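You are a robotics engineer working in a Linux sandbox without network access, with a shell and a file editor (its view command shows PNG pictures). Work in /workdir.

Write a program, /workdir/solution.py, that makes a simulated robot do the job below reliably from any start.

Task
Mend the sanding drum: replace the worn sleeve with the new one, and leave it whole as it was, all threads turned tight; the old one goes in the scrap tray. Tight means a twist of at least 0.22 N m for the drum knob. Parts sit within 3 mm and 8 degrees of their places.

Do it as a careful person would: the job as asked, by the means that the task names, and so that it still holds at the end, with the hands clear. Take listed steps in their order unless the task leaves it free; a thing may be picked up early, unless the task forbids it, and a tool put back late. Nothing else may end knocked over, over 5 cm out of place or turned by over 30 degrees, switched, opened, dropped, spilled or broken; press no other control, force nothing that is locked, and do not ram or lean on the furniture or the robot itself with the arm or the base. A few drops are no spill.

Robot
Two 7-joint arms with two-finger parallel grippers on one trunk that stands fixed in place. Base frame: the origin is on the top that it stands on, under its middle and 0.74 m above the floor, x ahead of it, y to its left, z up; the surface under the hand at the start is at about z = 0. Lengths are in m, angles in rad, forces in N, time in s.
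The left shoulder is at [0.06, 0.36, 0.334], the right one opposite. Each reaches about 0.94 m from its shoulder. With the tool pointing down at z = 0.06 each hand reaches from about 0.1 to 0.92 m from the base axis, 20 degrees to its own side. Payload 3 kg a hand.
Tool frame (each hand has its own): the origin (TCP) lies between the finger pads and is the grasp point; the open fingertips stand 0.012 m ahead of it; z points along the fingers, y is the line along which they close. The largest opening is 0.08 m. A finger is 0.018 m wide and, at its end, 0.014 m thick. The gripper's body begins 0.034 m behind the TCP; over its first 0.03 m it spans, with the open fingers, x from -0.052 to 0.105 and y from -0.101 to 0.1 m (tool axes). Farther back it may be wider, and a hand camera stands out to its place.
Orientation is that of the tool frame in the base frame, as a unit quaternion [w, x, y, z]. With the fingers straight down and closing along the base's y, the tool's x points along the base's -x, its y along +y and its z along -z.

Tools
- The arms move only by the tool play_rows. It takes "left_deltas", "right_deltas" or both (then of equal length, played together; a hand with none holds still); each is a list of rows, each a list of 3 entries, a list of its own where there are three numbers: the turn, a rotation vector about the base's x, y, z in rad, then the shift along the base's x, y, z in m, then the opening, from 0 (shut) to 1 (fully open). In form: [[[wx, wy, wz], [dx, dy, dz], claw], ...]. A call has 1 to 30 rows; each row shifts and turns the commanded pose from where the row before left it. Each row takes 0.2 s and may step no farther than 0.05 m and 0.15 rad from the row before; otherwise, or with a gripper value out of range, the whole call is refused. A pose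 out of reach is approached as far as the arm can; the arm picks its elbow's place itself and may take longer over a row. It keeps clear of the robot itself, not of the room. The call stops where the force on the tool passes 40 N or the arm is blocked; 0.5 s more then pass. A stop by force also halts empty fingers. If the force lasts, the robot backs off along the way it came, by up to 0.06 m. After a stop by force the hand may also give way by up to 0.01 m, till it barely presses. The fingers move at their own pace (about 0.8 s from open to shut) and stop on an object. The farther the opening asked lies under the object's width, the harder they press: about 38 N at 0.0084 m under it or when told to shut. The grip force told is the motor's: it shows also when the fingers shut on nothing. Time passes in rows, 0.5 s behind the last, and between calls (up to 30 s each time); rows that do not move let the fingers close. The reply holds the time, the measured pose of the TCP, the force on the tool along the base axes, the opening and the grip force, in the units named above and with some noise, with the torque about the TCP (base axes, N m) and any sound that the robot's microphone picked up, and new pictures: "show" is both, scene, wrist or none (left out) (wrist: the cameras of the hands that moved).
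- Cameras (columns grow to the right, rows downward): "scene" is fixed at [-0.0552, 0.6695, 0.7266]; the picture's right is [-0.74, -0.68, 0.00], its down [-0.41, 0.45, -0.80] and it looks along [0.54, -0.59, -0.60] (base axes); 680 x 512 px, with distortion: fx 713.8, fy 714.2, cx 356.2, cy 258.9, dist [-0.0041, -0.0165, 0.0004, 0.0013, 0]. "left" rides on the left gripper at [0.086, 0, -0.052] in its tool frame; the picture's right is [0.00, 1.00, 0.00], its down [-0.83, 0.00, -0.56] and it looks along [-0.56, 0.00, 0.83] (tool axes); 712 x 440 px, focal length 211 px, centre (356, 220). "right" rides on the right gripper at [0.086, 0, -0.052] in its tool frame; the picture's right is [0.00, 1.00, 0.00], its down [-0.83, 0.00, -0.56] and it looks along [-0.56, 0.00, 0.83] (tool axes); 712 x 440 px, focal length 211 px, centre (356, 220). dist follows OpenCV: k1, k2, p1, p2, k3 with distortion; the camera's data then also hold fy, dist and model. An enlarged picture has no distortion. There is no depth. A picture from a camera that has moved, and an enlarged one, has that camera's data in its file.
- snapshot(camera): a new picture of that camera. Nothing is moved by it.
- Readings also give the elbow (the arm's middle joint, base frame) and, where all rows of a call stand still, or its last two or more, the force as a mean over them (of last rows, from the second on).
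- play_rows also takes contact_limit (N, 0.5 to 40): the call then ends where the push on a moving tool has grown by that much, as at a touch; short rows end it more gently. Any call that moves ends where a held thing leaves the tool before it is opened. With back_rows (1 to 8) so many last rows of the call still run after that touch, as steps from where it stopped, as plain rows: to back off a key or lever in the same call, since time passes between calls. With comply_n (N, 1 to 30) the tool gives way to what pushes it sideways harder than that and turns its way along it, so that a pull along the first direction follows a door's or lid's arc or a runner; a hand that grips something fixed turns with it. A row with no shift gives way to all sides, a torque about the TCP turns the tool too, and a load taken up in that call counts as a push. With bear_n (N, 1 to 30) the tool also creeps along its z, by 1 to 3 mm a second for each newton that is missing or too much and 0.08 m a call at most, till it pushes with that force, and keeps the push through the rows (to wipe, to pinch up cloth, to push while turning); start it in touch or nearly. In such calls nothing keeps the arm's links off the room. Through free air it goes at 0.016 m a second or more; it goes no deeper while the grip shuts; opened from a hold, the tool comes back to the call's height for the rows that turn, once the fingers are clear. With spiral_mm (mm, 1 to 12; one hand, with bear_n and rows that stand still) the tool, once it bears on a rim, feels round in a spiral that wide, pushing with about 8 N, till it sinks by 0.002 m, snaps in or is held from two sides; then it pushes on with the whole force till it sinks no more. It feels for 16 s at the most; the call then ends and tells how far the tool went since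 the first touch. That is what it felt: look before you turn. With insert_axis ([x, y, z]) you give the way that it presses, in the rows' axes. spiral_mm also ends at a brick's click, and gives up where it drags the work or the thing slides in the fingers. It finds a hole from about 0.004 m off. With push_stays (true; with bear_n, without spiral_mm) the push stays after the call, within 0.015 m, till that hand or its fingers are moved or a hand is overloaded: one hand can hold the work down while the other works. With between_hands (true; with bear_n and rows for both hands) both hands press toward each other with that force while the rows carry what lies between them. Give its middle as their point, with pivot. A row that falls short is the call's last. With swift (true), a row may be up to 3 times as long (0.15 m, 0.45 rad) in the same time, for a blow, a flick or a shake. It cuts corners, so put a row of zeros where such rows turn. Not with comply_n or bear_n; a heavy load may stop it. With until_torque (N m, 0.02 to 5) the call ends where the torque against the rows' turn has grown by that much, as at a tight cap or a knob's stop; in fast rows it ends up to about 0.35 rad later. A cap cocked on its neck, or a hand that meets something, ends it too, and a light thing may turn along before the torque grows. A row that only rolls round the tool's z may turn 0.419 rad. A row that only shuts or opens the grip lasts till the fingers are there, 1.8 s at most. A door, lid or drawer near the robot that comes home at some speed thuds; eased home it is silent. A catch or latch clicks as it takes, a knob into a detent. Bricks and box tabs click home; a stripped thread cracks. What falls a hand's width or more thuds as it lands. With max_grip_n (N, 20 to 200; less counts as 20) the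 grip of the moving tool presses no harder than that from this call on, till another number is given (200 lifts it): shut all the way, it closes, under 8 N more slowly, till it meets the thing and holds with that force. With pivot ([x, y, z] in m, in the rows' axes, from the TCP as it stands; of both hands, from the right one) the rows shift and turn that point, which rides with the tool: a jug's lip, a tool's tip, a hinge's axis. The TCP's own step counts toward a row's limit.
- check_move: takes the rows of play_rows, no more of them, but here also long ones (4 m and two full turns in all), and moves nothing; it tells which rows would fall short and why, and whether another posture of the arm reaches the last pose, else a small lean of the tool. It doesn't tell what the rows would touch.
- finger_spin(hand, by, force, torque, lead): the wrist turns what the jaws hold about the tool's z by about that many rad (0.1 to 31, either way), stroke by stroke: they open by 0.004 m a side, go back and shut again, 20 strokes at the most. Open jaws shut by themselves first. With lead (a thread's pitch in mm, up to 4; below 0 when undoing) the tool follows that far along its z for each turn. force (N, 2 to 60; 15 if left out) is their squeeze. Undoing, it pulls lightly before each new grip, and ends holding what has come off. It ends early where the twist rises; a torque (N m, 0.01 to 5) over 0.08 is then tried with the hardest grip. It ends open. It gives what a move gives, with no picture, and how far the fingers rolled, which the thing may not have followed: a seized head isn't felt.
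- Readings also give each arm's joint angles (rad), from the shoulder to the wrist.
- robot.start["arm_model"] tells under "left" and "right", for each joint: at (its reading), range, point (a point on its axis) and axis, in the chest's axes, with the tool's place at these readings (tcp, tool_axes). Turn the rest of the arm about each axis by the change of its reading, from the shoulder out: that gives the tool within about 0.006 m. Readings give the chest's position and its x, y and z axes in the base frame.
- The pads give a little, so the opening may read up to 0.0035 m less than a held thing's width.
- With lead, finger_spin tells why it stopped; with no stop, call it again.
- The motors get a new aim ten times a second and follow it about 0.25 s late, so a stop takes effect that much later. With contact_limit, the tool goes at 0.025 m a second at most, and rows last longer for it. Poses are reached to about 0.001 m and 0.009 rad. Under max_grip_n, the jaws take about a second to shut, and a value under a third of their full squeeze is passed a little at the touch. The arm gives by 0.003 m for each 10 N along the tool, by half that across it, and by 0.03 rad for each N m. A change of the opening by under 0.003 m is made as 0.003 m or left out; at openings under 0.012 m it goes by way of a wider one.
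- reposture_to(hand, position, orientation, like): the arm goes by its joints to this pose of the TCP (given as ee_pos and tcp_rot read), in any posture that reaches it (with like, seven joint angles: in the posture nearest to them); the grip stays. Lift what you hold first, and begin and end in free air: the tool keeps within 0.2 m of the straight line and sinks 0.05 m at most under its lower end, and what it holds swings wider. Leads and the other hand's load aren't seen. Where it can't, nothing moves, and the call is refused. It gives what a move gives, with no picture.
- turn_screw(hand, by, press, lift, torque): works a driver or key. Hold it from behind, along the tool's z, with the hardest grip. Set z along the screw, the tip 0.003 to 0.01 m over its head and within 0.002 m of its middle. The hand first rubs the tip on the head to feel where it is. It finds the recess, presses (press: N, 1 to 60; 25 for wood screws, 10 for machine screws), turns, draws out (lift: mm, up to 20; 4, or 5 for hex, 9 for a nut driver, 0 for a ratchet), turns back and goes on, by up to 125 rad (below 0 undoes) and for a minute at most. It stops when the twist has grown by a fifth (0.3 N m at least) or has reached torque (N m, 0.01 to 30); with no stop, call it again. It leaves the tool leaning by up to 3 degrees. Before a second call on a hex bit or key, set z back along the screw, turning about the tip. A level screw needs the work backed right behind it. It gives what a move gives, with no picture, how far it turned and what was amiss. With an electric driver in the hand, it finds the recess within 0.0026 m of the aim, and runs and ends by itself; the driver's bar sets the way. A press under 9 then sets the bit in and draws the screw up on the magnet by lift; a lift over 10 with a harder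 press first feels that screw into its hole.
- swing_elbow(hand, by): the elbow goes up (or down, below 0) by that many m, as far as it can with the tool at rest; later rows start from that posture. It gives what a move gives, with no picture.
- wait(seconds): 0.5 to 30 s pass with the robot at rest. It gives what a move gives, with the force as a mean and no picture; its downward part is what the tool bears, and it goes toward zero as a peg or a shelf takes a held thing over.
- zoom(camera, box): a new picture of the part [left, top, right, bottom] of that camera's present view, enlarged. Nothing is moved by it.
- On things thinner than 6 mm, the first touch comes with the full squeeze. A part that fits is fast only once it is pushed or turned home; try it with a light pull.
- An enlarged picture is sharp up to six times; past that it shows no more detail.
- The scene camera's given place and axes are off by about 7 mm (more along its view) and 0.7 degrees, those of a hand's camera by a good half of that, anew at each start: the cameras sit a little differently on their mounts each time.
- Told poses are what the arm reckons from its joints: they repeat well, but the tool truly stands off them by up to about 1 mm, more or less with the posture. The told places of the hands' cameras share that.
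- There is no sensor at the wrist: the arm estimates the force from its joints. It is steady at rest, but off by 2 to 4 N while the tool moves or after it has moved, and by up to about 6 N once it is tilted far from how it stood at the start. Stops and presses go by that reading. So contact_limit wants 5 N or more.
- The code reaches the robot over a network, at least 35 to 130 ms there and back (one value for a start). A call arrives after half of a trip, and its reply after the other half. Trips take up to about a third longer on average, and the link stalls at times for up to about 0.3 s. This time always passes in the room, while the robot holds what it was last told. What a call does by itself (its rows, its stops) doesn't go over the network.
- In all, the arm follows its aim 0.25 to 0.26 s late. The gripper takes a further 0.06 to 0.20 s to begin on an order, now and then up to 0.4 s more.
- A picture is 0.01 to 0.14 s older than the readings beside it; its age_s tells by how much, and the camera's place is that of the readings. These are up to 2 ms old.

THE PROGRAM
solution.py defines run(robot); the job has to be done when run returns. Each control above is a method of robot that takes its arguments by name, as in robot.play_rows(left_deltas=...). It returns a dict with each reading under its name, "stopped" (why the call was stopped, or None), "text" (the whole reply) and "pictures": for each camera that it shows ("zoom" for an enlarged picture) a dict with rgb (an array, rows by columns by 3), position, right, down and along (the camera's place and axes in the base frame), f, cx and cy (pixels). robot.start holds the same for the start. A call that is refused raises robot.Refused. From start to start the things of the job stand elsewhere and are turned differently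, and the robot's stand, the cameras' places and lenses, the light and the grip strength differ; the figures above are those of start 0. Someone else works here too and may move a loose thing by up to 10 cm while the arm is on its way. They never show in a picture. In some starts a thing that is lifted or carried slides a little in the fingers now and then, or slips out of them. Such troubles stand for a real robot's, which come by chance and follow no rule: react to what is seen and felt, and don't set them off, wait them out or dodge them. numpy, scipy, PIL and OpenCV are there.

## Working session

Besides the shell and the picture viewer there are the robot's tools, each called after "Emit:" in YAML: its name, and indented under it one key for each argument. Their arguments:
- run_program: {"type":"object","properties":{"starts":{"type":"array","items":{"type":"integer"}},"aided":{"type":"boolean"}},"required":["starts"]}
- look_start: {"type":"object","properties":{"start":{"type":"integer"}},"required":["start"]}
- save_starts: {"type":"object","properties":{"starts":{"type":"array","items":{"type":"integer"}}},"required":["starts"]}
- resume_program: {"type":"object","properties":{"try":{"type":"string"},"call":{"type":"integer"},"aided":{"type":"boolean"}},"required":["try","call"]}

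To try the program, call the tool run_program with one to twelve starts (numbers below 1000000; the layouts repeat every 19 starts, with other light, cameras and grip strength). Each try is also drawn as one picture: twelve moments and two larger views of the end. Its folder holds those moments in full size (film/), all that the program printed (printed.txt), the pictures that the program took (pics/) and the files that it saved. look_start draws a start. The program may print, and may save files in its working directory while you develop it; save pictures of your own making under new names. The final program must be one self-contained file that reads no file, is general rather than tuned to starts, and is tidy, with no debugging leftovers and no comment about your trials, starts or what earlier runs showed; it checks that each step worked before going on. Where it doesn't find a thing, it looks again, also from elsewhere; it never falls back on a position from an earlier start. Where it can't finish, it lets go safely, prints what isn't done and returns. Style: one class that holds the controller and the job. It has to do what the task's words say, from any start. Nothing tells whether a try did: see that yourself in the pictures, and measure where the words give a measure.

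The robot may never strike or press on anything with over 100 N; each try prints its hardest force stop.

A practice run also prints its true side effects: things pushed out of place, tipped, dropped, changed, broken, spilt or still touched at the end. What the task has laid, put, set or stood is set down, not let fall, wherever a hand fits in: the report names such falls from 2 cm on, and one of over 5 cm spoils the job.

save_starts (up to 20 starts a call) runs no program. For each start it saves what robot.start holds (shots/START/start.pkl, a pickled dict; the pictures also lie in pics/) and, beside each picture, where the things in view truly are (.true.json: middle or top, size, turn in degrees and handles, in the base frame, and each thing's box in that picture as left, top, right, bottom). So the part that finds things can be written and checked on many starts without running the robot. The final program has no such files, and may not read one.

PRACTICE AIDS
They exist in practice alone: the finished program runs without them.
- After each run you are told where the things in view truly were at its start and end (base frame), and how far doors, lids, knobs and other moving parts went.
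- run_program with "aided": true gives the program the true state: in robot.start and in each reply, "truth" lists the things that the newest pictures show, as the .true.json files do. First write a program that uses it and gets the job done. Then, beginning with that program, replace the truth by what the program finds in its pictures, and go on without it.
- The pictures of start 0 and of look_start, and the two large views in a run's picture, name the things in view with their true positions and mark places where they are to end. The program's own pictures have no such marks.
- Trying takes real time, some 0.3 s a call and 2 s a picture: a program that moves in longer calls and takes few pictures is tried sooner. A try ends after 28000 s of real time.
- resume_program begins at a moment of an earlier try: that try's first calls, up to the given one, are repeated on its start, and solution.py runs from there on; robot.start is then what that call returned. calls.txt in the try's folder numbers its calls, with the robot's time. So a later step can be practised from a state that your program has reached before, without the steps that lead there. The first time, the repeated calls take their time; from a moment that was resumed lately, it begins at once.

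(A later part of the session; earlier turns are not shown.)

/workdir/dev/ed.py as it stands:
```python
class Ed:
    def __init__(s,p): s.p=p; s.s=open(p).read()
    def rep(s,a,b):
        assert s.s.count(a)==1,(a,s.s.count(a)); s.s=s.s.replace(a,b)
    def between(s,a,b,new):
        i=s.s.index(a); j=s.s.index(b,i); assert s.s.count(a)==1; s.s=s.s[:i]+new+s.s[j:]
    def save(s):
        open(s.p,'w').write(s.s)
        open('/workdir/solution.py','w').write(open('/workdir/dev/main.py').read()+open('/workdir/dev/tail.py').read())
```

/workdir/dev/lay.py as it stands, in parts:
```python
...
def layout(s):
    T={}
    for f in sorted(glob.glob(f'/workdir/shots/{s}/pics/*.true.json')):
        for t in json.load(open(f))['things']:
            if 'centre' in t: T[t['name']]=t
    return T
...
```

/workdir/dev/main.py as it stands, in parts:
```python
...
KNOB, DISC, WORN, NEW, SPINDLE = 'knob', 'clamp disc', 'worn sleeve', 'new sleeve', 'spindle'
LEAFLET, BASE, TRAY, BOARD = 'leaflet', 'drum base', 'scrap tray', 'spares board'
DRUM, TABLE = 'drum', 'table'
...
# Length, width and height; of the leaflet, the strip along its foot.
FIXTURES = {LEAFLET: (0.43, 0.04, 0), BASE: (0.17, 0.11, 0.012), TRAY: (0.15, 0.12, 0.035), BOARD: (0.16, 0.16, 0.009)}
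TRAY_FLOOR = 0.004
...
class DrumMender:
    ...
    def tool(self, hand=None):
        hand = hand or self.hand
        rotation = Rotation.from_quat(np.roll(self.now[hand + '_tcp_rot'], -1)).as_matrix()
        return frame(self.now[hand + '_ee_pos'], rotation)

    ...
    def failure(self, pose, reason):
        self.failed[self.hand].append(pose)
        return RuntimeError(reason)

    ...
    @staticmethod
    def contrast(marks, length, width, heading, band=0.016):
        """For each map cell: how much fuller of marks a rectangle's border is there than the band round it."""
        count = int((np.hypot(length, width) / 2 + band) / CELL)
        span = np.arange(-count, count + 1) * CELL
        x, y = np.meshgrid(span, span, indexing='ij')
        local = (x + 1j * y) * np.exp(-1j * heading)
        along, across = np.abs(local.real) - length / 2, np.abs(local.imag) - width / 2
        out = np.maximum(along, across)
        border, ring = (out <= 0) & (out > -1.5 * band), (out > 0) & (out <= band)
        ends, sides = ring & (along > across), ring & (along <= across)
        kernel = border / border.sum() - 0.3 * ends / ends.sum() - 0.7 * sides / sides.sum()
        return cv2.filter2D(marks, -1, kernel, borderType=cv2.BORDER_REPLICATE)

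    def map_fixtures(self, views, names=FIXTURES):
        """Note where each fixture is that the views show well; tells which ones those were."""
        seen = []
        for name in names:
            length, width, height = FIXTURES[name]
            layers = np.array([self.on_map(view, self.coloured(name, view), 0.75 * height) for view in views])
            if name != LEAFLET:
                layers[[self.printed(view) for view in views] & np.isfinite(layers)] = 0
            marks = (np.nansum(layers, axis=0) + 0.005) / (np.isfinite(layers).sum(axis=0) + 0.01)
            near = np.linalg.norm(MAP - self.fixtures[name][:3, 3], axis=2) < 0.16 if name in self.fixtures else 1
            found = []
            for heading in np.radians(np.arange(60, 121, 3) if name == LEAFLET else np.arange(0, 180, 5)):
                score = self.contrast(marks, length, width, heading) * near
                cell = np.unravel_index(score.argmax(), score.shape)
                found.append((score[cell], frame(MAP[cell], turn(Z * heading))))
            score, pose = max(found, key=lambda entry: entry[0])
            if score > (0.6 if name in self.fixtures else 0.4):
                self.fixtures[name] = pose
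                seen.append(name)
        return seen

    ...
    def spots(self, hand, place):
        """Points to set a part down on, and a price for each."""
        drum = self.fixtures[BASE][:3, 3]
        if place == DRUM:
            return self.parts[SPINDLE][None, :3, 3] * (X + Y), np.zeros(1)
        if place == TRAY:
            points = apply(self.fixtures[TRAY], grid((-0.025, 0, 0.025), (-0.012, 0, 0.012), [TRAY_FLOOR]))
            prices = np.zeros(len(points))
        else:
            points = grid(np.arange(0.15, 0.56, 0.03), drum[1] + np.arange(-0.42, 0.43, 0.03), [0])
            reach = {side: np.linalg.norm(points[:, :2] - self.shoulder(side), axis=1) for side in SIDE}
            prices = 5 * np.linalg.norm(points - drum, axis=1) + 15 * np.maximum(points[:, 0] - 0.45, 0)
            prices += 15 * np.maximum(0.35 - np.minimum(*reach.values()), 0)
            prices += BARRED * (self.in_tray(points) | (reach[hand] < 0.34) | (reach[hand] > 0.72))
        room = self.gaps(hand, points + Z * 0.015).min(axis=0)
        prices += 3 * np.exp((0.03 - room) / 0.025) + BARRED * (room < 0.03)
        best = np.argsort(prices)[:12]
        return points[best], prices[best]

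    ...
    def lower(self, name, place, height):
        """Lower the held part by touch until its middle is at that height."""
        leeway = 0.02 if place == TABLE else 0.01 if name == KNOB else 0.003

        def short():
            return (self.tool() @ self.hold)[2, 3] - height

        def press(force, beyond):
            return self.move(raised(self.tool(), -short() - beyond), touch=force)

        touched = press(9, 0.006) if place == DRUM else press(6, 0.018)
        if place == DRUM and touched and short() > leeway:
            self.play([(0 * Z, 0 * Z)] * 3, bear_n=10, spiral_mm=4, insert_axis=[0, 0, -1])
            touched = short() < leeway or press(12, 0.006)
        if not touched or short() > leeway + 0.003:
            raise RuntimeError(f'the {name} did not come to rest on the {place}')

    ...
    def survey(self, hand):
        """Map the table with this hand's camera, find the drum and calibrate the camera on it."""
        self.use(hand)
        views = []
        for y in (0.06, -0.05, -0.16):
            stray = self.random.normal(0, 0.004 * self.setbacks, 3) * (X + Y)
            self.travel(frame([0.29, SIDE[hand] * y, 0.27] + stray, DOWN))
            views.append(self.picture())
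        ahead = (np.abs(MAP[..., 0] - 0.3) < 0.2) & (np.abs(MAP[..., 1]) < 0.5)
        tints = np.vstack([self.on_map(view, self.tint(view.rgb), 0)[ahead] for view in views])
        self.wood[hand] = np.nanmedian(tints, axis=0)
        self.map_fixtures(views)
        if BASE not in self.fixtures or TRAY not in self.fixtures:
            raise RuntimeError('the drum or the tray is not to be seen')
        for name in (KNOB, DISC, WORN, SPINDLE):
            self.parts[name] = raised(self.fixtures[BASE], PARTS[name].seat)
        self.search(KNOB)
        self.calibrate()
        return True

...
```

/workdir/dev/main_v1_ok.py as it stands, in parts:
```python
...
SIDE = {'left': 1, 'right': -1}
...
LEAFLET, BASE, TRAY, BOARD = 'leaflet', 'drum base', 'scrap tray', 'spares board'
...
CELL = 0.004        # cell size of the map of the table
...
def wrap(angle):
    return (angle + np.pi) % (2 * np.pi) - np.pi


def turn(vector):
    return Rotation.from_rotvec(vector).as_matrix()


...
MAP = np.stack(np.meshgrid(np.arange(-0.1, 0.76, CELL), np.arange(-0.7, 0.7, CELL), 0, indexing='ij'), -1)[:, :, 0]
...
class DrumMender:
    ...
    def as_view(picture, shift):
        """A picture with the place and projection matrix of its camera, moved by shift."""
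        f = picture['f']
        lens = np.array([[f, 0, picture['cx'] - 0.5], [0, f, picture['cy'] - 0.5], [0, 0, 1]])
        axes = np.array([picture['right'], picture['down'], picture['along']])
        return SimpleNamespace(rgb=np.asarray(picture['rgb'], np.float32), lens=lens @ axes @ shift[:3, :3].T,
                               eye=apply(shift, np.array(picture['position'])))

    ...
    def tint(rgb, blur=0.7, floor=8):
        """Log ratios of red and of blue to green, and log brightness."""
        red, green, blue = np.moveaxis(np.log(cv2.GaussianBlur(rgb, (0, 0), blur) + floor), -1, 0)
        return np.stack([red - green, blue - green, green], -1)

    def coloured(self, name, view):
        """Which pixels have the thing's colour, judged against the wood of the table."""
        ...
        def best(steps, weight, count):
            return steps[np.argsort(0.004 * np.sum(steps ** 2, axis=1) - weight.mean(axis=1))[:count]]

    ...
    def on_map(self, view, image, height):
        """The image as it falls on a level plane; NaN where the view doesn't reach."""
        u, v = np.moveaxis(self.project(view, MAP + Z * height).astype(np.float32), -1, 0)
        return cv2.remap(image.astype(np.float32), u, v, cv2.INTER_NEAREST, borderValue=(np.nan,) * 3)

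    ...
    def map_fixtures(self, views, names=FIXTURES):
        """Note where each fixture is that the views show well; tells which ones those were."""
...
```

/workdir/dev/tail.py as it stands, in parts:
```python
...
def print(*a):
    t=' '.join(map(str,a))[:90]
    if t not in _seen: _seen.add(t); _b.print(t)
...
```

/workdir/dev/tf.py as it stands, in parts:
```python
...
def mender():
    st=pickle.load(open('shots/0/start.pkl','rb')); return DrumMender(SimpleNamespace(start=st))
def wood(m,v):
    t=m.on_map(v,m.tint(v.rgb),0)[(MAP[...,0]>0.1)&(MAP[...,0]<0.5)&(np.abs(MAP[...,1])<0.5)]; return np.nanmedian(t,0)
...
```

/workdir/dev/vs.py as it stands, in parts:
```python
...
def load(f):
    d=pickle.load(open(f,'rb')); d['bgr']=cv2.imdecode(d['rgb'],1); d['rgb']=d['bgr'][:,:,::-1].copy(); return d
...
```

```bash
cd /workdir; grep "map" runs/030_start3/log.txt | cut -c1-220 | head -6; n=$(grep -n SETBACK runs/030_start3/log.txt | sed -n 2p | cut -d: -f1); sed -n "$((n-1)),$((n+12))p" runs/030_start3/log.txt | cut -c1-330; grep -h "map \[" runs/0[12]*/log.txt | grep -c "missed \['leaflet"; for d in runs/01[5-9]*/ runs/02*/ runs/03*/; do [ -f $d/log.txt ] && ! grep -q "('leaflet'" $d/log.txt && echo -n "$d "; done
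```

```text
19 map [('drum base', [0.332, 0.024], 70), ('scrap tray', [0.344, -0.244], 89), ('spares board', [0.324, 0.268], 85)] missed ['leaflet']
26 map [('drum base', [0.324, 0.024], 70)] missed []
72 map [('drum base', [0.328, 0.028], 70), ('scrap tray', [0.344, -0.244], 89), ('spares board', [0.32, 0.268], 85)] missed ['leaflet']
75 map [('drum base', [0.32, 0.028], 75)] missed []
99 map [('drum base', [0.324, 0.024], 75)] missed []
105 map [('drum base', [0.328, 0.024], 70), ('scrap tray', [0.344, -0.252], 89), ('spares board', [0.32, 0.264], 85)] missed []
389   c play_r r  [0.4512, 0.1447, 0.0638] w 0.0429 F [1.1, 0.7, 1.3] q [0.87, 0.66, 0.04, 1.86, -0.05, 0.62, -1.41] ['stops so far: 1, the hardest at 40 N', 'stopped in row 8 (right hand): the force on the tool passed its limit at 40 N (the readings are from after the']
389 SETBACK RuntimeError('the hand did not get where it was sent') 1
391   c play_r r  [0.4503, 0.1445, 0.1197] w 0.0429 F [1.7, 0.0, -1.7] q [0.86, 0.55, 0.06, 1.88, -0.05, 0.72, -1.41] ['stops so far: 1, the hardest at 40 N']
393   c repost r  [0.4504, 0.1437, 0.1198] w 0.0429 F [2.3, 1.2, 0.3] q [0.92, 0.55, -0.01, 1.88, 0.0, 0.72, -2.23] ['stops so far: 1, the hardest at 40 N']
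394   c play_r r  [0.4494, 0.1443, 0.0436] w 0.0429 F [1.1, 1.1, 2.4] q [0.91, 0.7, 0.0, 1.86, -0.01, 0.58, -2.22] ['stops so far: 1, the hardest at 40 N']
394 sight 35 clamp disc held 1 0.86  ([0.4501, 0.1431, 0.0343], 0.8) d [ 0.7 -1.4 -0.2] err [ 0.1  0.9 -0.3] truetilt 0
395   c play_r r  [0.4499, 0.1444, 0.0439] w 0.0429 F [-0.2, 1.1, 3.2] q [0.91, 0.7, 0.01, 1.85, -0.01, 0.6, -2.22] ['stops so far: 1, the hardest at 40 N']
396   c play_r r  [0.4492, 0.1457, 0.0435] w 0.0429 F [-0.7, -0.7, 3.7] q [0.9, 0.7, 0.01, 1.85, 0.0, 0.6, -2.22] ['stops so far: 1, the hardest at 40 N']
396   settled [-0.2 -0.5 -0.2] [3. 0. 4.] False
396 LOWER clamp disc table [0.4498 0.1445 0.0342] hold [0.6 1.2 9.3] [-0.01 -0.   -1.  ]
398   c play_r r {'contact_limit': 6} [0.4485, 0.1459, 0.0346] w 0.0429 F [0.2, 0.4, 0.3] q [0.9, 0.72, 0.02, 1.84, -0.0, 0.59, -2.22] ['stops so far: 1, the hardest at 40 N', 'stopped in row 4 (right hand): the force on the tool changed by as much as was asked; the commanded pose now l']
398 lowered short 21.3
399   c play_r r  [0.4494, 0.1457, 0.0355] w 0.0579 F [1.7, 1.1, 0.1] q [0.89, 0.72, 0.02, 1.84, 0.0, 0.59, -2.23] ['stops so far: 1, the hardest at 40 N']
400   c play_r r  [0.4491, 0.145, 0.0956] w 0.0579 F [1.9, 1.1, 0.3] q [0.87, 0.6, 0.04, 1.87, -0.01, 0.69, -2.23] ['stops so far: 1, the hardest at 40 N']
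36
runs/015_start0/ runs/015_start10/ runs/015_start5/ runs/015_start7/ runs/015_start8/ runs/015_start9/ runs/030_start3/ 
```

```bash
cd /workdir; cat > dev/sv.py <<'EOF'
import sys,json; sys.path.insert(0,'dev'); from tf import *
def survey_views(m,d,hand):
    fs=[f for f in sorted(glob.glob(f'{d}/pics/*_{hand}.png')) if not os.path.basename(f).startswith('000')][:3]
    vs=[]
    for f in fs:
        j=json.load(open(f[:-4]+'.json')); j['rgb']=cv2.imread(f)[...,::-1]; vs.append(m.as_view(j,np.eye(4)))
    m.hand=hand; ahead=(np.abs(MAP[...,0]-0.3)<0.2)&(np.abs(MAP[...,1])<0.5)
    m.wood[hand]=np.nanmedian(np.vstack([m.on_map(v,m.tint(v.rgb),0)[ahead] for v in vs]),axis=0)
    return vs
if __name__=='__main__':
    m=mender(); rows=[]
    for hand in SIDE:
        vs=survey_views(m,sys.argv[1],hand); v=vs[1]
        c=m.coloured(LEAFLET,v).astype(np.uint8)*255
        rows.append(np.hstack([v.rgb[...,::-1].astype(np.uint8),cv2.cvtColor(c,cv2.COLOR_GRAY2BGR)]))
    cv2.imwrite('/tmp/v.png',np.vstack(rows))
EOF
cat runs/030_start3/pics/$(ls runs/030_start3/pics | grep left.json | sed -n 2p); python3 dev/sv.py runs/030_start3
```

```text
{"position": [0.2039, 0.0611, 0.3234], "right": [-0.0025, 1.0, -0.0061], "down": [0.8284, 0.0055, 0.5601], "along": [0.5602, -0.0036, -0.8284], "f": 211.1, "cx": 356.0, "cy": 220.0, "age_s": 0.035}
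```

View /tmp/v.png

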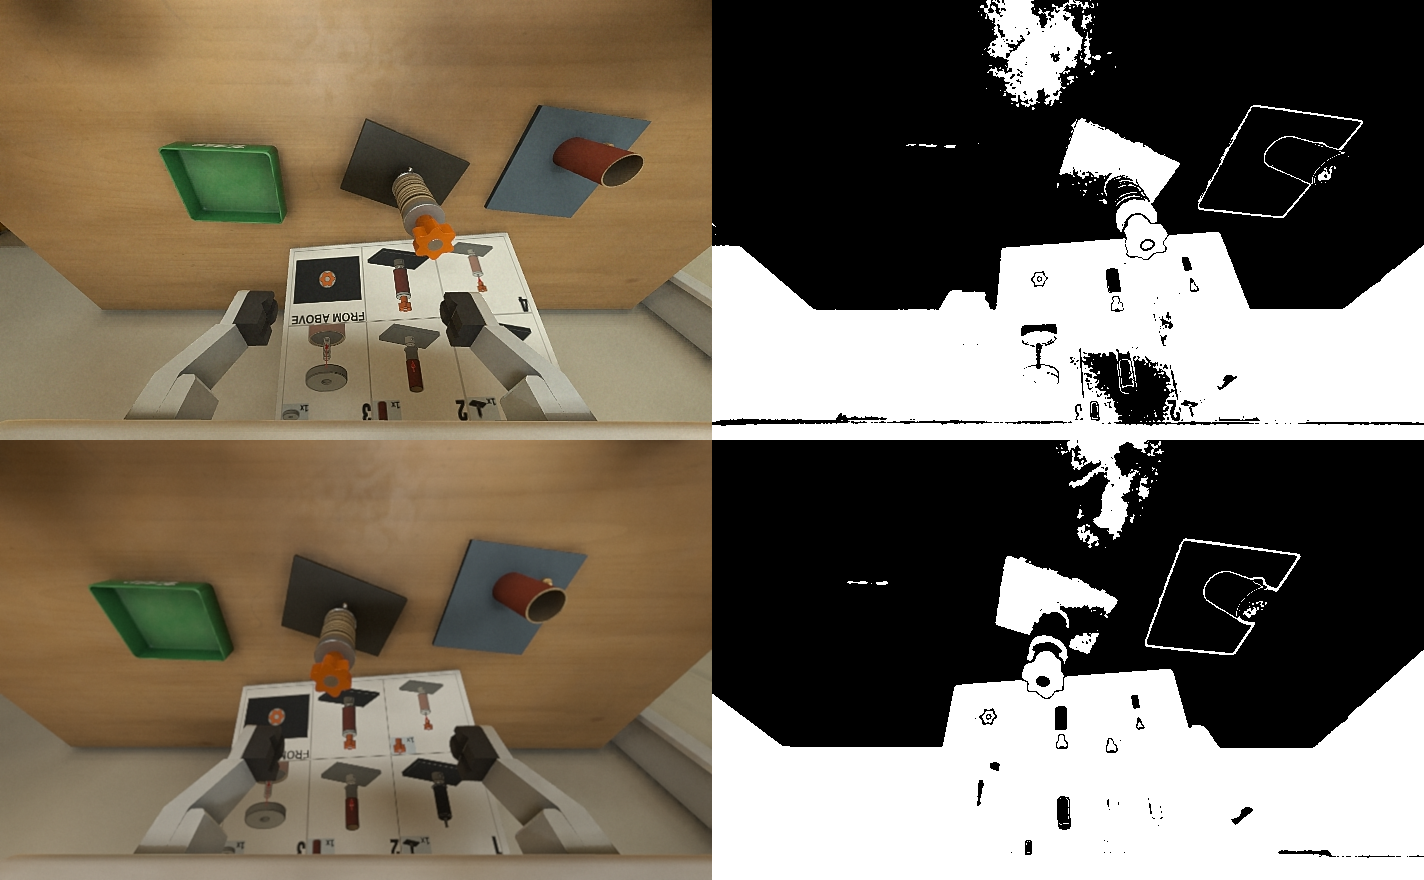

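```bash
cd /workdir; cat > dev/sv2.py <<'EOF'
import sys; sys.path.insert(0,'dev'); from sv import *; from lay import layout
m=mender(); out=[]
for d in sorted(glob.glob('runs/02[0128]_*')+glob.glob('runs/03*')):
    s=int(d.split('start')[1])%19; T=layout(s); T2=layout(s+1007 if s<13 else s+988); t=T.get('leaflet') or T2.get('leaflet')
    o=d[5:]
    for hand in SIDE:
        try: vs=survey_views(m,d,hand)
        except Exception as e: continue
        if len(vs)<3: continue
        m.fixtures={}; best=[]
        oc=m.contrast
        def c(*a,**k):
            r=oc(*a,**k); best.append((r.max(),MAP[np.unravel_index(r.argmax(),r.shape)][:2],a[3])); return r
        m.contrast=c; m.map_fixtures(vs,[LEAFLET]); del m.contrast
        sc,p,h=max(best,key=lambda b:b[0]); o+=f' | {sc:.2f}'
        if t:
            y=np.radians(t['yaw']); c0=np.array(t['centre'])*[1,1,0]+turn(Z*y)@[0,-0.077,0]; o+=f' {((p-c0[:2])*1000).round().astype(int)} {np.degrees(wrap(h-y-np.pi)):.0f}'
    print(o)
EOF
python3 dev/sv2.py 2>&1 | grep -v Warn
```

```text
020_start10 | 0.42 [ 3 -1] 0 | 0.49 [ 3 -5] 0
020_start13 | 0.42 [ 5 -8] 0 | 0.47 [1 4] 0
020_start14 | 0.43 [-3  1] 0 | 0.46 [ 5 -3] 0
020_start15 | 0.40 [  5 -15] 1 | 0.44 [-3 -7] 1
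020_start16 | 0.50 [ 6 -2] 1 | 0.48 [-10   6] -2
020_start17 | 0.40 [  4 -11] 2 | 0.42 [-4 -3] 2
020_start4 | 0.48 [6 3] -1 | 0.46 [2 7] -1
020_start7 | 0.46 [ 2 -1] 0 | 0.46 [ 6 15] 0
020_start8 | 0.47 [-6 -2] 2 | 0.45 [ 6 -6] -1
020_start9 | 0.49 [-3 -6] 1 | 0.45 [  9 -34] 1
021_start12 | 0.47 [  6 -19] 2 | 0.48 [-6 -3] 2
021_start2 | 0.47 [-2  7] 1 | 0.50 [ 2 -1] 1
021_start4 | 0.47 [ 6 -5] -1 | 0.46 [-2 31] -1
021_start6 | 0.52 [ 5 -4] 0 | 0.51 [5 0] 0
021_start7 | 0.45 [ 2 15] 0 | 0.46 [10 23] 0
021_start9 | 0.49 [-3 -6] 1 | 0.46 [  9 -30] 1
022_start4 | 0.48 [ 6 -1] -1 | 0.45 [-2 35] -1
022_start6 | 0.51 [ 5 -4] 0 | 0.51 [ 5 -4] 0
022_start7 | 0.45 [ 6 27] 0 | 0.46 [ 6 23] 0
028_start2001 | 0.52 [1 0] 0 | 0.48 [1 0] 0
028_start2002 | 0.49 [ -2 -17] 0 | 0.52 [-2 -1] 0
028_start2003 | 0.47 [2 2] -1 | 0.48 [-2 -2] 2
030_start1 | 0.44 [3 7] 0 | 0.43 [-5 -1] 0
030_start3 | 0.39 [ 6 -8] 0 | 0.40 [-2  4] 0
```

```bash
cd /workdir; cat > dev/sv3.py <<'EOF'
import sys; sys.path.insert(0,'dev'); from sv import *; from lay import layout
m=mender(); data=[]
for d in sorted(glob.glob('runs/02[0128]_*')+glob.glob('runs/03*')+glob.glob('runs/01[89]*')):
    s=int(d.split('start')[1])%19; T=layout(s); T2=layout(s+1007 if s<13 else s+988); t=T.get('leaflet') or T2.get('leaflet')
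    if not t: continue
    for hand in SIDE:
        try: vs=survey_views(m,d,hand)
        except Exception as e: continue
        if len(vs)<3: continue
        layers=np.array([m.on_map(v,m.coloured(LEAFLET,v),0) for v in vs]); marks=(np.nansum(layers,axis=0)+0.005)/(np.isfinite(layers).sum(axis=0)+0.01)
        y=np.radians(t['yaw']); data.append((d,marks,np.array(t['centre'])*[1,1,0]+turn(Z*y)@[0,-0.097,0],y+np.pi))
def con(marks,length,width,heading,we,band=0.016,eb=0.016):
    count=int((np.hypot(length,width)/2+max(band,eb))/CELL); span=np.arange(-count,count+1)*CELL
    x,y=np.meshgrid(span,span,indexing='ij'); local=(x+1j*y)*np.exp(-1j*heading)
    along,across=np.abs(local.real)-length/2,np.abs(local.imag)-width/2; out=np.maximum(along,across)
    border,ring=(out<=0)&(out>-1.5*band),(out>0)&(out<=band)
    ends,sides=ring&(along>across),ring&(along<=across)&(local.imag>0)
    return cv2.filter2D(marks,-1,border/border.sum()-we*ends/ends.sum()-(1-we)*sides/sides.sum(),borderType=cv2.BORDER_REPLICATE)
print(len(data))
for L,W,we in ((0.43,0.04,0.3),(0.43,0.04,0.5),(0.43,0.02,0.5),(0.44,0.04,0.5),(0.45,0.04,0.5),(0.46,0.04,0.5),(0.44,0.02,0.5),(0.44,0.04,0.65)):
    tr,fa,er=[],[],[]
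    for d,marks,c,y in data:
        hs=np.radians(np.arange(60,121,3)); S=np.array([con(marks,L,W,h,we) for h in hs]); near=np.abs(MAP[...,0]-c[0])<0.09
        tr.append((S*near).max()); fa.append((S*~near).max()); k,i,j=np.unravel_index((S*near).argmax(),S.shape)
        er.append([*((MAP[i,j]+turn(Z*hs[k])@[0,W/2,0]-c)[:2]*1000),np.degrees(wrap(hs[k]-y))])
    print(L,W,we,'true',np.percentile(tr,[0,10,50]).round(2),'false',np.percentile(fa,[50,100]).round(2),'margin',np.min(np.subtract(tr,fa)).round(2),'err',np.abs(er).max(0).round(0),np.mean(er,0).round(0))
EOF
python3 dev/sv3.py 2>&1 | grep -v Warn
```

```text
76
0.43 0.04 0.3 true [0.65 0.68 0.79] false [0.52 0.71] margin -0.02 err [10. 44.  2.] [ 0. -1.  0.]
0.43 0.04 0.5 true [0.6  0.65 0.72] false [0.45 0.55] margin 0.11 err [10. 44.  2.] [ 1. -3.  0.]
0.43 0.02 0.5 true [0.65 0.69 0.76] false [0.46 0.56] margin 0.11 err [ 9. 33.  2.] [ 1.  0. -0.]
0.44 0.04 0.5 true [0.65 0.69 0.78] false [0.45 0.55] margin 0.14 err [10. 11.  2.] [1. 0. 0.]
0.45 0.04 0.5 true [0.69 0.72 0.82] false [0.45 0.55] margin 0.19 err [10. 16.  2.] [ 1. -0.  0.]
0.46 0.04 0.5 true [0.71 0.76 0.84] false [0.45 0.55] margin 0.21 err [10. 20.  2.] [ 1. -1.  0.]
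0.44 0.02 0.5 true [0.69 0.74 0.83] false [0.47 0.58] margin 0.14 err [ 9. 13.  2.] [ 2.  1. -0.]
0.44 0.04 0.65 true [0.63 0.66 0.74] false [0.45 0.61] margin 0.13 err [10. 11.  2.] [1. 0. 0.]
```

```bash
cd /workdir; cat > /tmp/e.py <<'EOF'
import sys; sys.path.insert(0,'dev')
from ed import Ed
e=Ed('dev/main.py')
e.rep("LEAFLET: (0.43, 0.04, 0)","LEAFLET: (0.45, 0.04, 0)")
e.rep("def contrast(marks, length, width, heading, band=0.016):","def contrast(marks, length, width, heading, band=0.016, open_back=False):")
e.rep("""        ends, sides = ring & (along > across), ring & (along <= across)
        kernel = border / border.sum() - 0.3 * ends / ends.sum() - 0.7 * sides / sides.sum()
""","""        ends, sides = ring & (along > across), ring & (along <= across) & ~(open_back & (local.imag < 0))
        kernel = border / border.sum() - (ends / ends.sum() + sides / sides.sum()) / 2
""")
e.rep("score = self.contrast(marks, length, width, heading) * near","score = self.contrast(marks, length, width, heading, open_back=name == LEAFLET) * near")
e.rep("""        if BASE not in self.fixtures or TRAY not in self.fixtures:
            raise RuntimeError('the drum or the tray is not to be seen')
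""","""        for name in (LEAFLET, BASE, TRAY):
            if name not in self.fixtures:
                raise RuntimeError(f'the {name} is not to be seen')
""")
e.rep("stray = self.random.normal(0, 0.004 * self.setbacks, 3) * (X + Y)","stray = self.random.normal(0, 0.01 * min(self.setbacks, 4), 3) * (X + Y)")
e.rep("""        leeway = 0.02 if place == TABLE else 0.01 if name == KNOB else 0.003
""","""        if place == DRUM:
            leeway = 0.01 if name == KNOB else 0.003
        else:
            leeway = min(0.004 + 0.002 * self.setbacks, 0.015)
""")
e.rep("""            raise RuntimeError(f'the {name} did not come to rest on the {place}')""","""            raise self.failure(self.tool(), f'the {name} did not come to rest on the {place}')""")
e.save()
EOF
python3 /tmp/e.py; cat > dev/sv2.py <<'EOF'
import sys; sys.path.insert(0,'dev'); from sv import *; from lay import layout
m=mender(); R={n:[] for n in FIXTURES}
for d in sorted(glob.glob('runs/02[0128]_*')+glob.glob('runs/03*')+glob.glob('runs/01[89]*')):
    s=int(d.split('start')[1])%19; T=layout(s); T2=layout(s+1007 if s<13 else s+988)
    for k in T2: T.setdefault(k,T2[k])
    for hand in SIDE:
        try: vs=survey_views(m,d,hand)
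        except Exception as e: continue
        if len(vs)<3: continue
        m.fixtures={}
        for n,tn in {LEAFLET:'leaflet',BASE:'sanding drum',TRAY:'scrap tray',BOARD:'spares board'}.items():
            best=[]; oc=m.contrast
            def c(*a,**k):
                r=oc(*a,**k); best.append((r.max(),MAP[np.unravel_index(r.argmax(),r.shape)][:2],a[3])); return r
            m.contrast=c; m.map_fixtures(vs,[n]); del m.contrast
            sc,p,h=max(best,key=lambda b:b[0]); t=T.get(tn); e=0
            if t:
                c0=np.array(t['centre'])*[1,1,0]+(turn(Z*np.radians(t['yaw']))@[0,-0.077,0] if n==LEAFLET else 0); e=np.linalg.norm(p-c0[:2])*1000
            R[n].append((round(float(sc),2),round(e),d[5:],hand[0]))
for n,r in R.items(): print(n,len(r),sorted(r)[:4],'worst err',sorted(r,key=lambda x:-x[1])[:3])
EOF
python3 dev/sv2.py 2>&1 | grep -v Warn; grep -h "lowered short" runs/02[012]*/log.txt | awk '{print $4}' | sort -n | tr '\n' ' '
```

```text
leaflet 76 [(0.69, 4, '030_start3', 'l'), (0.7, 8, '019_start5', 'l'), (0.71, 7, '020_start15', 'l'), (0.71, 9, '019_start1', 'r')] worst err [(0.87, 17, '018_start6', 'r'), (0.81, 16, '028_start2001', 'r'), (0.74, 15, '019_start1', 'l')]
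drum base 76 [(0.61, 3, '021_start7', 'r'), (0.62, 4, '028_start2003', 'r'), (0.62, 5, '020_start10', 'r'), (0.62, 7, '030_start1', 'r')] worst err [(0.74, 11, '019_start8', 'r'), (0.74, 11, '020_start8', 'r'), (0.74, 10, '019_start5', 'l')]
scrap tray 76 [(0.59, 12, '020_start9', 'r'), (0.64, 11, '018_start11', 'r'), (0.64, 14, '020_start15', 'r'), (0.65, 11, '019_start1', 'r')] worst err [(0.68, 22, '019_start8', 'r'), (0.68, 22, '020_start8', 'r'), (0.68, 17, '021_start12', 'l')]
spares board 76 [(0.66, 6, '020_start13', 'l'), (0.66, 6, '020_start16', 'l'), (0.67, 7, '020_start9', 'l'), (0.68, 9, '020_start15', 'r')] worst err [(0.73, 15, '021_start4', 'r'), (0.83, 13, '019_start5', 'l'), (0.69, 12, '028_start2002', 'r')]
-5.7 -5.2 -2.6 -2.6 -1.8 -1.6 -1.4 -1.4 -1.4 -1.3 -1.0 -1.0 -0.9 -0.9 -0.9 -0.8 -0.8 -0.8 -0.7 -0.7 -0.7 -0.7 -0.6 -0.6 -0.6 -0.6 -0.6 -0.5 -0.5 -0.5 -0.5 -0.5 -0.5 -0.4 -0.4 -0.4 -0.4 -0.4 -0.4 -0.3 -0.3 -0.3 -0.3 -0.3 -0.3 -0.3 -0.2 -0.2 -0.2 -0.2 -0.2 -0.2 -0.1 -0.1 -0.1 -0.0 -0.0 -0.0 -0.0 0.0 0.0 0.0 0.1 0.1 0.1 0.1 0.1 0.1 0.1 0.2 0.2 0.2 0.2 0.2 0.3 0.3 0.3 0.3 0.4 0.4 0.4 0.4 0.6 0.6 0.6 0.6 0.7 0.7 0.7 0.7 0.8 0.8 0.8 0.8 0.8 0.8 0.8 0.9 1.0 1.0 1.0 1.1 1.2 1.3 6.5 7.6 7.7 7.7 7.9 8.0 8.0 8.1 8.1 8.1 8.1 8.2 8.3 8.3 8.3 8.3 
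```

Emit:
run_program:
  starts: [3,3002,3003,3004,3005,3006,3007,3008,3009,3010,3011,3012]
  aided: true

```text
start 3: the program ran to its end; ended at 823 s after 365 calls; force stops 0; side effects: none; picture: runs/031_start3/film.png
truly, at the start (base frame, m): sanding drum middle [0.33, 0.022, 0.075], turned -111.0 degrees; new sleeve middle [0.293, 0.261, 0.047], turned -169.0 degrees; clamp disc middle [0.33, 0.022, 0.132], turned -111.0 degrees; drum knob middle [0.33, 0.022, 0.154], turned -111.0 degrees; worn sleeve middle [0.33, 0.022, 0.09], turned -111.0 degrees; scrap tray top [0.343, -0.244, 0.004], turned 88.0 degrees; scrap tray middle [0.343, -0.244, 0.018], turned -92.0 degrees; leaflet middle [0.563, 0.036, 0.133], turned -84.0 degrees
truly, at the end (base frame, m): sanding drum middle [0.33, 0.018, 0.075], turned -111.0 degrees; new sleeve middle [0.33, 0.018, 0.09], turned -94.0 degrees; clamp disc middle [0.33, 0.018, 0.132], turned 141.0 degrees; drum knob middle [0.33, 0.018, 0.154], turned -162.0 degrees; worn sleeve middle [0.344, -0.246, 0.042], turned -60.0 degrees; scrap tray top [0.343, -0.245, 0.004], turned 88.0 degrees
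The drum is mended.

start 3002: the program ran to its end; ended at 815 s after 381 calls; force stops 0; side effects: none; picture: runs/031_start3002/film.png
truly, at the start (base frame, m): sanding drum middle [0.337, 0.106, 0.075], turned -105.0 degrees; new sleeve middle [0.43, 0.374, 0.047], turned -113.0 degrees; clamp disc middle [0.337, 0.106, 0.132], turned -105.0 degrees; drum knob middle [0.337, 0.106, 0.154], turned -105.0 degrees; worn sleeve middle [0.337, 0.106, 0.09], turned -105.0 degrees; scrap tray top [0.329, -0.14, 0.004], turned 90.0 degrees; spares board middle [0.343, 0.373, 0.012], turned -116.0 degrees; leaflet middle [0.571, -0.002, 0.133], turned -98.0 degrees; scrap tray middle [0.329, -0.14, 0.018], turned -90.0 degrees
truly, at the end (base frame, m): sanding drum middle [0.335, 0.104, 0.075], turned -105.0 degrees; new sleeve middle [0.335, 0.104, 0.09], turned -159.0 degrees; clamp disc middle [0.335, 0.104, 0.132], turned -150.0 degrees; drum knob middle [0.335, 0.104, 0.154], turned -149.0 degrees; worn sleeve middle [0.332, -0.14, 0.042], turned -125.0 degrees; scrap tray top [0.329, -0.14, 0.004], turned 90.0 degrees; spares board middle [0.343, 0.373, 0.012], turned -116.0 degrees
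The drum is mended.

start 3003: the program ran to its end; ended at 825 s after 382 calls; force stops 0; side effects: none; picture: runs/031_start3003/film.png
truly, at the start (base frame, m): sanding drum middle [0.311, -0.015, 0.075], turned -76.0 degrees; new sleeve middle [0.333, 0.236, 0.047], turned 69.0 degrees; clamp disc middle [0.311, -0.015, 0.132], turned -76.0 degrees; drum knob middle [0.311, -0.015, 0.154], turned -76.0 degrees; worn sleeve middle [0.311, -0.015, 0.09], turned -76.0 degrees; scrap tray top [0.299, -0.303, 0.004], turned 73.0 degrees; leaflet middle [0.541, 0.077, 0.133], turned -99.0 degrees; spares board middle [0.297, 0.246, 0.012], turned -90.0 degrees; scrap tray middle [0.299, -0.303, 0.018], turned -107.0 degrees
truly, at the end (base frame, m): sanding drum middle [0.312, -0.018, 0.075], turned -76.0 degrees; new sleeve middle [0.313, -0.019, 0.09], turned 16.0 degrees; clamp disc middle [0.313, -0.018, 0.132], turned -59.0 degrees; drum knob middle [0.312, -0.018, 0.154], turned -39.0 degrees; worn sleeve middle [0.313, -0.279, 0.042], turned 105.0 degrees; scrap tray top [0.298, -0.303, 0.004], turned 73.0 degrees; scrap tray middle [0.298, -0.303, 0.018], turned -107.0 degrees
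Setback: the clamp disc was not where it was expected
The drum is mended.

start 3004: the program ran to its end; ended at 914 s after 429 calls; force stops 0; side effects: none; picture: runs/031_start3004/film.png
truly, at the start (base frame, m): sanding drum middle [0.261, -0.011, 0.075], turned -113.0 degrees; new sleeve middle [0.427, 0.171, 0.021], turned -87.0 degrees; clamp disc middle [0.261, -0.011, 0.132], turned -113.0 degrees; drum knob middle [0.261, -0.011, 0.154], turned -113.0 degrees; worn sleeve middle [0.261, -0.011, 0.09], turned -113.0 degrees; scrap tray top [0.319, -0.254, 0.004], turned 97.0 degrees; leaflet middle [0.551, -0.088, 0.133], turned -88.0 degrees; scrap tray middle [0.319, -0.254, 0.018], turned -83.0 degrees; spares board middle [0.276, 0.224, 0.012], turned -83.0 degrees
truly, at the end (base frame, m): sanding drum middle [0.26, -0.012, 0.075], turned -113.0 degrees; new sleeve middle [0.26, -0.012, 0.09], turned -42.0 degrees; clamp disc middle [0.261, -0.012, 0.132], turned 107.0 degrees; drum knob middle [0.26, -0.012, 0.154], turned 99.0 degrees; worn sleeve middle [0.321, -0.256, 0.042], turned 117.0 degrees; scrap tray top [0.319, -0.254, 0.004], turned 97.0 degrees
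Setback: something is in the way to the clamp disc
Setback: the clamp disc was not where it was expected
The drum is mended.

start 3005: the program ran to its end; ended at 768 s after 342 calls; force stops 0; side effects: none; picture: runs/031_start3005/film.png
truly, at the start (base frame, m): sanding drum middle [0.33, 0.022, 0.075], turned -111.0 degrees; new sleeve middle [0.293, 0.261, 0.047], turned -169.0 degrees; clamp disc middle [0.33, 0.022, 0.132], turned -111.0 degrees; drum knob middle [0.33, 0.022, 0.154], turned -111.0 degrees; worn sleeve middle [0.33, 0.022, 0.09], turned -111.0 degrees; scrap tray top [0.343, -0.244, 0.004], turned 88.0 degrees; scrap tray middle [0.343, -0.244, 0.018], turned -92.0 degrees; leaflet middle [0.563, 0.036, 0.133], turned -84.0 degrees; spares board middle [0.321, 0.263, 0.012], turned -97.0 degrees
truly, at the end (base frame, m): sanding drum middle [0.33, 0.018, 0.075], turned -111.0 degrees; clamp disc middle [0.329, 0.019, 0.132], turned 179.0 degrees; worn sleeve middle [0.344, -0.245, 0.042], turned 89.0 degrees; scrap tray top [0.343, -0.245, 0.004], turned 88.0 degrees
The drum is mended.

start 3006: the program ran to its end; ended at 969 s after 457 calls; force stops 0; side effects: none; picture: runs/031_start3006/film.png
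truly, at the start (base frame, m): sanding drum middle [0.274, 0.143, 0.075], turned -139.0 degrees; new sleeve middle [0.366, 0.205, 0.021], turned 34.0 degrees; clamp disc middle [0.274, 0.143, 0.132], turned -139.0 degrees; drum knob middle [0.274, 0.143, 0.154], turned -139.0 degrees; worn sleeve middle [0.274, 0.143, 0.09], turned -139.0 degrees; scrap tray top [0.353, -0.139, 0.004], turned 68.0 degrees; leaflet middle [0.575, 0.018, 0.133], turned -86.0 degrees; scrap tray middle [0.353, -0.139, 0.018], turned -112.0 degrees; spares board middle [0.332, 0.362, 0.012], turned -80.0 degrees
truly, at the end (base frame, m): sanding drum middle [0.273, 0.14, 0.075], turned -138.0 degrees; new sleeve middle [0.363, 0.204, 0.021], turned 35.0 degrees; clamp disc middle [0.151, 0.02, 0.004], turned -94.0 degrees; drum knob middle [0.391, 0.052, 0.019], turned 135.0 degrees; worn sleeve middle [0.262, 0.121, 0.154], turned 18.0 degrees; scrap tray top [0.353, -0.139, 0.004], turned 68.0 degrees; spares board middle [0.332, 0.362, 0.012], turned -80.0 degrees
Setback: the worn sleeve slipped out of the fingers
Setback: something is in the way to the worn sleeve
Setback: the worn sleeve was not where it was expected
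Not done: put the worn sleeve in the scrap tray; fit the new sleeve; fit the clamp disc; s

start 3007: the program ran to its end; ended at 927 s after 426 calls; force stops 0; side effects: none; picture: runs/031_start3007/film.png
truly, at the start (base frame, m): sanding drum middle [0.388, 0.079, 0.075], turned -102.0 degrees; new sleeve middle [0.387, 0.348, 0.047], turned 150.0 degrees; clamp disc middle [0.388, 0.079, 0.132], turned -102.0 degrees; drum knob middle [0.388, 0.079, 0.154], turned -102.0 degrees; worn sleeve middle [0.388, 0.079, 0.09], turned -102.0 degrees; scrap tray top [0.324, -0.197, 0.004], turned 69.0 degrees; spares board middle [0.314, 0.315, 0.012], turned -76.0 degrees; leaflet middle [0.6, 0.061, 0.133], turned -89.0 degrees; scrap tray middle [0.324, -0.197, 0.018], turned -111.0 degrees
truly, at the end (base frame, m): sanding drum middle [0.386, 0.078, 0.075], turned -103.0 degrees; new sleeve middle [0.386, 0.078, 0.09], turned -3.0 degrees; clamp disc middle [0.387, 0.077, 0.132], turned -161.0 degrees; drum knob middle [0.386, 0.078, 0.154], turned 70.0 degrees; worn sleeve middle [0.323, -0.196, 0.042], turned -125.0 degrees; scrap tray top [0.324, -0.197, 0.004], turned 69.0 degrees; spares board middle [0.314, 0.315, 0.012], turned -76.0 degrees
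Setback: the new sleeve slipped out of the fingers
Setback: the clamp disc was not where it was expected
Setback: the clamp disc slipped out of the fingers
The drum is mended.

start 3008: the program ran to its end; ended at 858 s after 401 calls; force stops 0; side effects: none; picture: runs/031_start3008/film.png
truly, at the start (base frame, m): sanding drum middle [0.273, -0.043, 0.075], turned -135.0 degrees; new sleeve middle [0.483, 0.25, 0.021], turned 98.0 degrees; clamp disc middle [0.273, -0.043, 0.132], turned -135.0 degrees; drum knob middle [0.273, -0.043, 0.154], turned -135.0 degrees; worn sleeve middle [0.273, -0.043, 0.09], turned -135.0 degrees; scrap tray top [0.354, -0.359, 0.004], turned 84.0 degrees; spares board middle [0.344, 0.208, 0.012], turned -82.0 degrees; leaflet middle [0.6, -0.196, 0.133], turned -87.0 degrees; scrap tray middle [0.354, -0.359, 0.018], turned -96.0 degrees
truly, at the end (base frame, m): sanding drum middle [0.272, -0.042, 0.075], turned -135.0 degrees; new sleeve middle [0.272, -0.042, 0.09], turned 4.0 degrees; clamp disc middle [0.272, -0.042, 0.132], turned 180.0 degrees; worn sleeve middle [0.356, -0.361, 0.042], turned 135.0 degrees; scrap tray top [0.354, -0.359, 0.004], turned 84.0 degrees; scrap tray middle [0.354, -0.359, 0.018], turned -96.0 degrees
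The drum is mended.

start 3009: the program ran to its end; ended at 988 s after 456 calls; force stops 0; side effects: none; picture: runs/031_start3009/film.png
truly, at the start (base frame, m): sanding drum middle [0.274, 0.002, 0.075], turned -114.0 degrees; new sleeve middle [0.314, 0.285, 0.047], turned -149.0 degrees; clamp disc middle [0.274, 0.002, 0.132], turned -114.0 degrees; drum knob middle [0.274, 0.002, 0.154], turned -114.0 degrees; worn sleeve middle [0.274, 0.002, 0.09], turned -114.0 degrees; scrap tray top [0.266, -0.315, 0.004], turned 85.0 degrees; leaflet middle [0.535, -0.031, 0.133], turned -90.0 degrees; spares board middle [0.253, 0.264, 0.012], turned -92.0 degrees; scrap tray middle [0.266, -0.315, 0.018], turned -95.0 degrees
truly, at the end (base frame, m): sanding drum middle [0.274, 0.001, 0.075], turned -114.0 degrees; new sleeve middle [0.273, 0.001, 0.09], turned 173.0 degrees; clamp disc middle [0.274, 0.001, 0.132], turned -172.0 degrees; drum knob middle [0.274, 0.001, 0.154], turned -52.0 degrees; worn sleeve middle [0.27, -0.317, 0.042], turned -74.0 degrees; scrap tray top [0.266, -0.315, 0.004], turned 85.0 degrees; scrap tray middle [0.266, -0.315, 0.018], turned -95.0 degrees
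Setback: the new sleeve slipped out of the fingers
Setback: the new sleeve was not where it was expected
Setback: something is in the way to the knob
Setback: the knob was not where it was expected
The drum is mended.

start 3010: the program ran to its end; ended at 797 s after 351 calls; force stops 0; side effects: none; picture: runs/031_start3010/film.png
truly, at the start (base frame, m): sanding drum middle [0.336, -0.021, 0.075], turned -111.0 degrees; new sleeve middle [0.399, 0.265, 0.047], turned -118.0 degrees; clamp disc middle [0.336, -0.021, 0.132], turned -111.0 degrees; drum knob middle [0.336, -0.021, 0.154], turned -111.0 degrees; worn sleeve middle [0.336, -0.021, 0.09], turned -111.0 degrees; scrap tray top [0.34, -0.226, 0.004], turned 106.0 degrees; spares board middle [0.413, 0.269, 0.012], turned -107.0 degrees; leaflet middle [0.651, 0.067, 0.133], turned -92.0 degrees; scrap tray middle [0.34, -0.226, 0.018], turned -74.0 degrees
truly, at the end (base frame, m): sanding drum middle [0.334, -0.024, 0.075], turned -111.0 degrees; new sleeve middle [0.334, -0.024, 0.09], turned -12.0 degrees; clamp disc middle [0.334, -0.023, 0.132], turned -77.0 degrees; drum knob middle [0.334, -0.024, 0.154], turned -23.0 degrees; worn sleeve middle [0.34, -0.228, 0.042], turned 126.0 degrees; scrap tray top [0.341, -0.227, 0.004], turned 106.0 degrees
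The drum is mended.

start 3011: the program ran to its end; ended at 783 s after 352 calls; force stops 0; side effects: none; picture: runs/031_start3011/film.png
truly, at the start (base frame, m): sanding drum middle [0.245, 0.001, 0.075], turned -104.0 degrees; new sleeve middle [0.393, 0.222, 0.047], turned -7.0 degrees; clamp disc middle [0.245, 0.001, 0.132], turned -104.0 degrees; drum knob middle [0.245, 0.001, 0.154], turned -104.0 degrees; worn sleeve middle [0.245, 0.001, 0.09], turned -104.0 degrees; scrap tray top [0.326, -0.218, 0.004], turned 77.0 degrees; leaflet middle [0.572, -0.003, 0.133], turned -85.0 degrees; scrap tray middle [0.326, -0.218, 0.018], turned -103.0 degrees; spares board middle [0.338, 0.231, 0.012], turned -88.0 degrees
truly, at the end (base frame, m): sanding drum middle [0.245, -0.003, 0.075], turned -105.0 degrees; clamp disc middle [0.245, -0.004, 0.132], turned -104.0 degrees; drum knob middle [0.245, -0.003, 0.154], turned 171.0 degrees; worn sleeve middle [0.324, -0.216, 0.042], turned 69.0 degrees; scrap tray top [0.326, -0.218, 0.004], turned 77.0 degrees
The drum is mended.

start 3012: the program ran to its end; ended at 811 s after 348 calls; force stops 0; side effects: none; picture: runs/031_start3012/film.png
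truly, at the start (base frame, m): sanding drum middle [0.319, 0.012, 0.075], turned -85.0 degrees; new sleeve middle [0.345, 0.247, 0.047], turned 28.0 degrees; clamp disc middle [0.319, 0.012, 0.132], turned -85.0 degrees; drum knob middle [0.319, 0.012, 0.154], turned -85.0 degrees; worn sleeve middle [0.319, 0.012, 0.09], turned -85.0 degrees; scrap tray top [0.305, -0.278, 0.004], turned 76.0 degrees; spares board middle [0.312, 0.232, 0.012], turned -103.0 degrees; leaflet middle [0.574, 0.097, 0.133], turned -84.0 degrees; scrap tray middle [0.305, -0.278, 0.018], turned -104.0 degrees
truly, at the end (base frame, m): sanding drum middle [0.318, 0.012, 0.075], turned -85.0 degrees; new sleeve middle [0.318, 0.012, 0.09], turned -159.0 degrees; clamp disc middle [0.318, 0.012, 0.132], turned 0.0 degrees; drum knob middle [0.318, 0.012, 0.154], turned -115.0 degrees; worn sleeve middle [0.305, -0.276, 0.042], turned -30.0 degrees; scrap tray top [0.305, -0.278, 0.004], turned 76.0 degrees; scrap tray middle [0.305, -0.278, 0.018], turned -104.0 degrees
The drum is mended.
```

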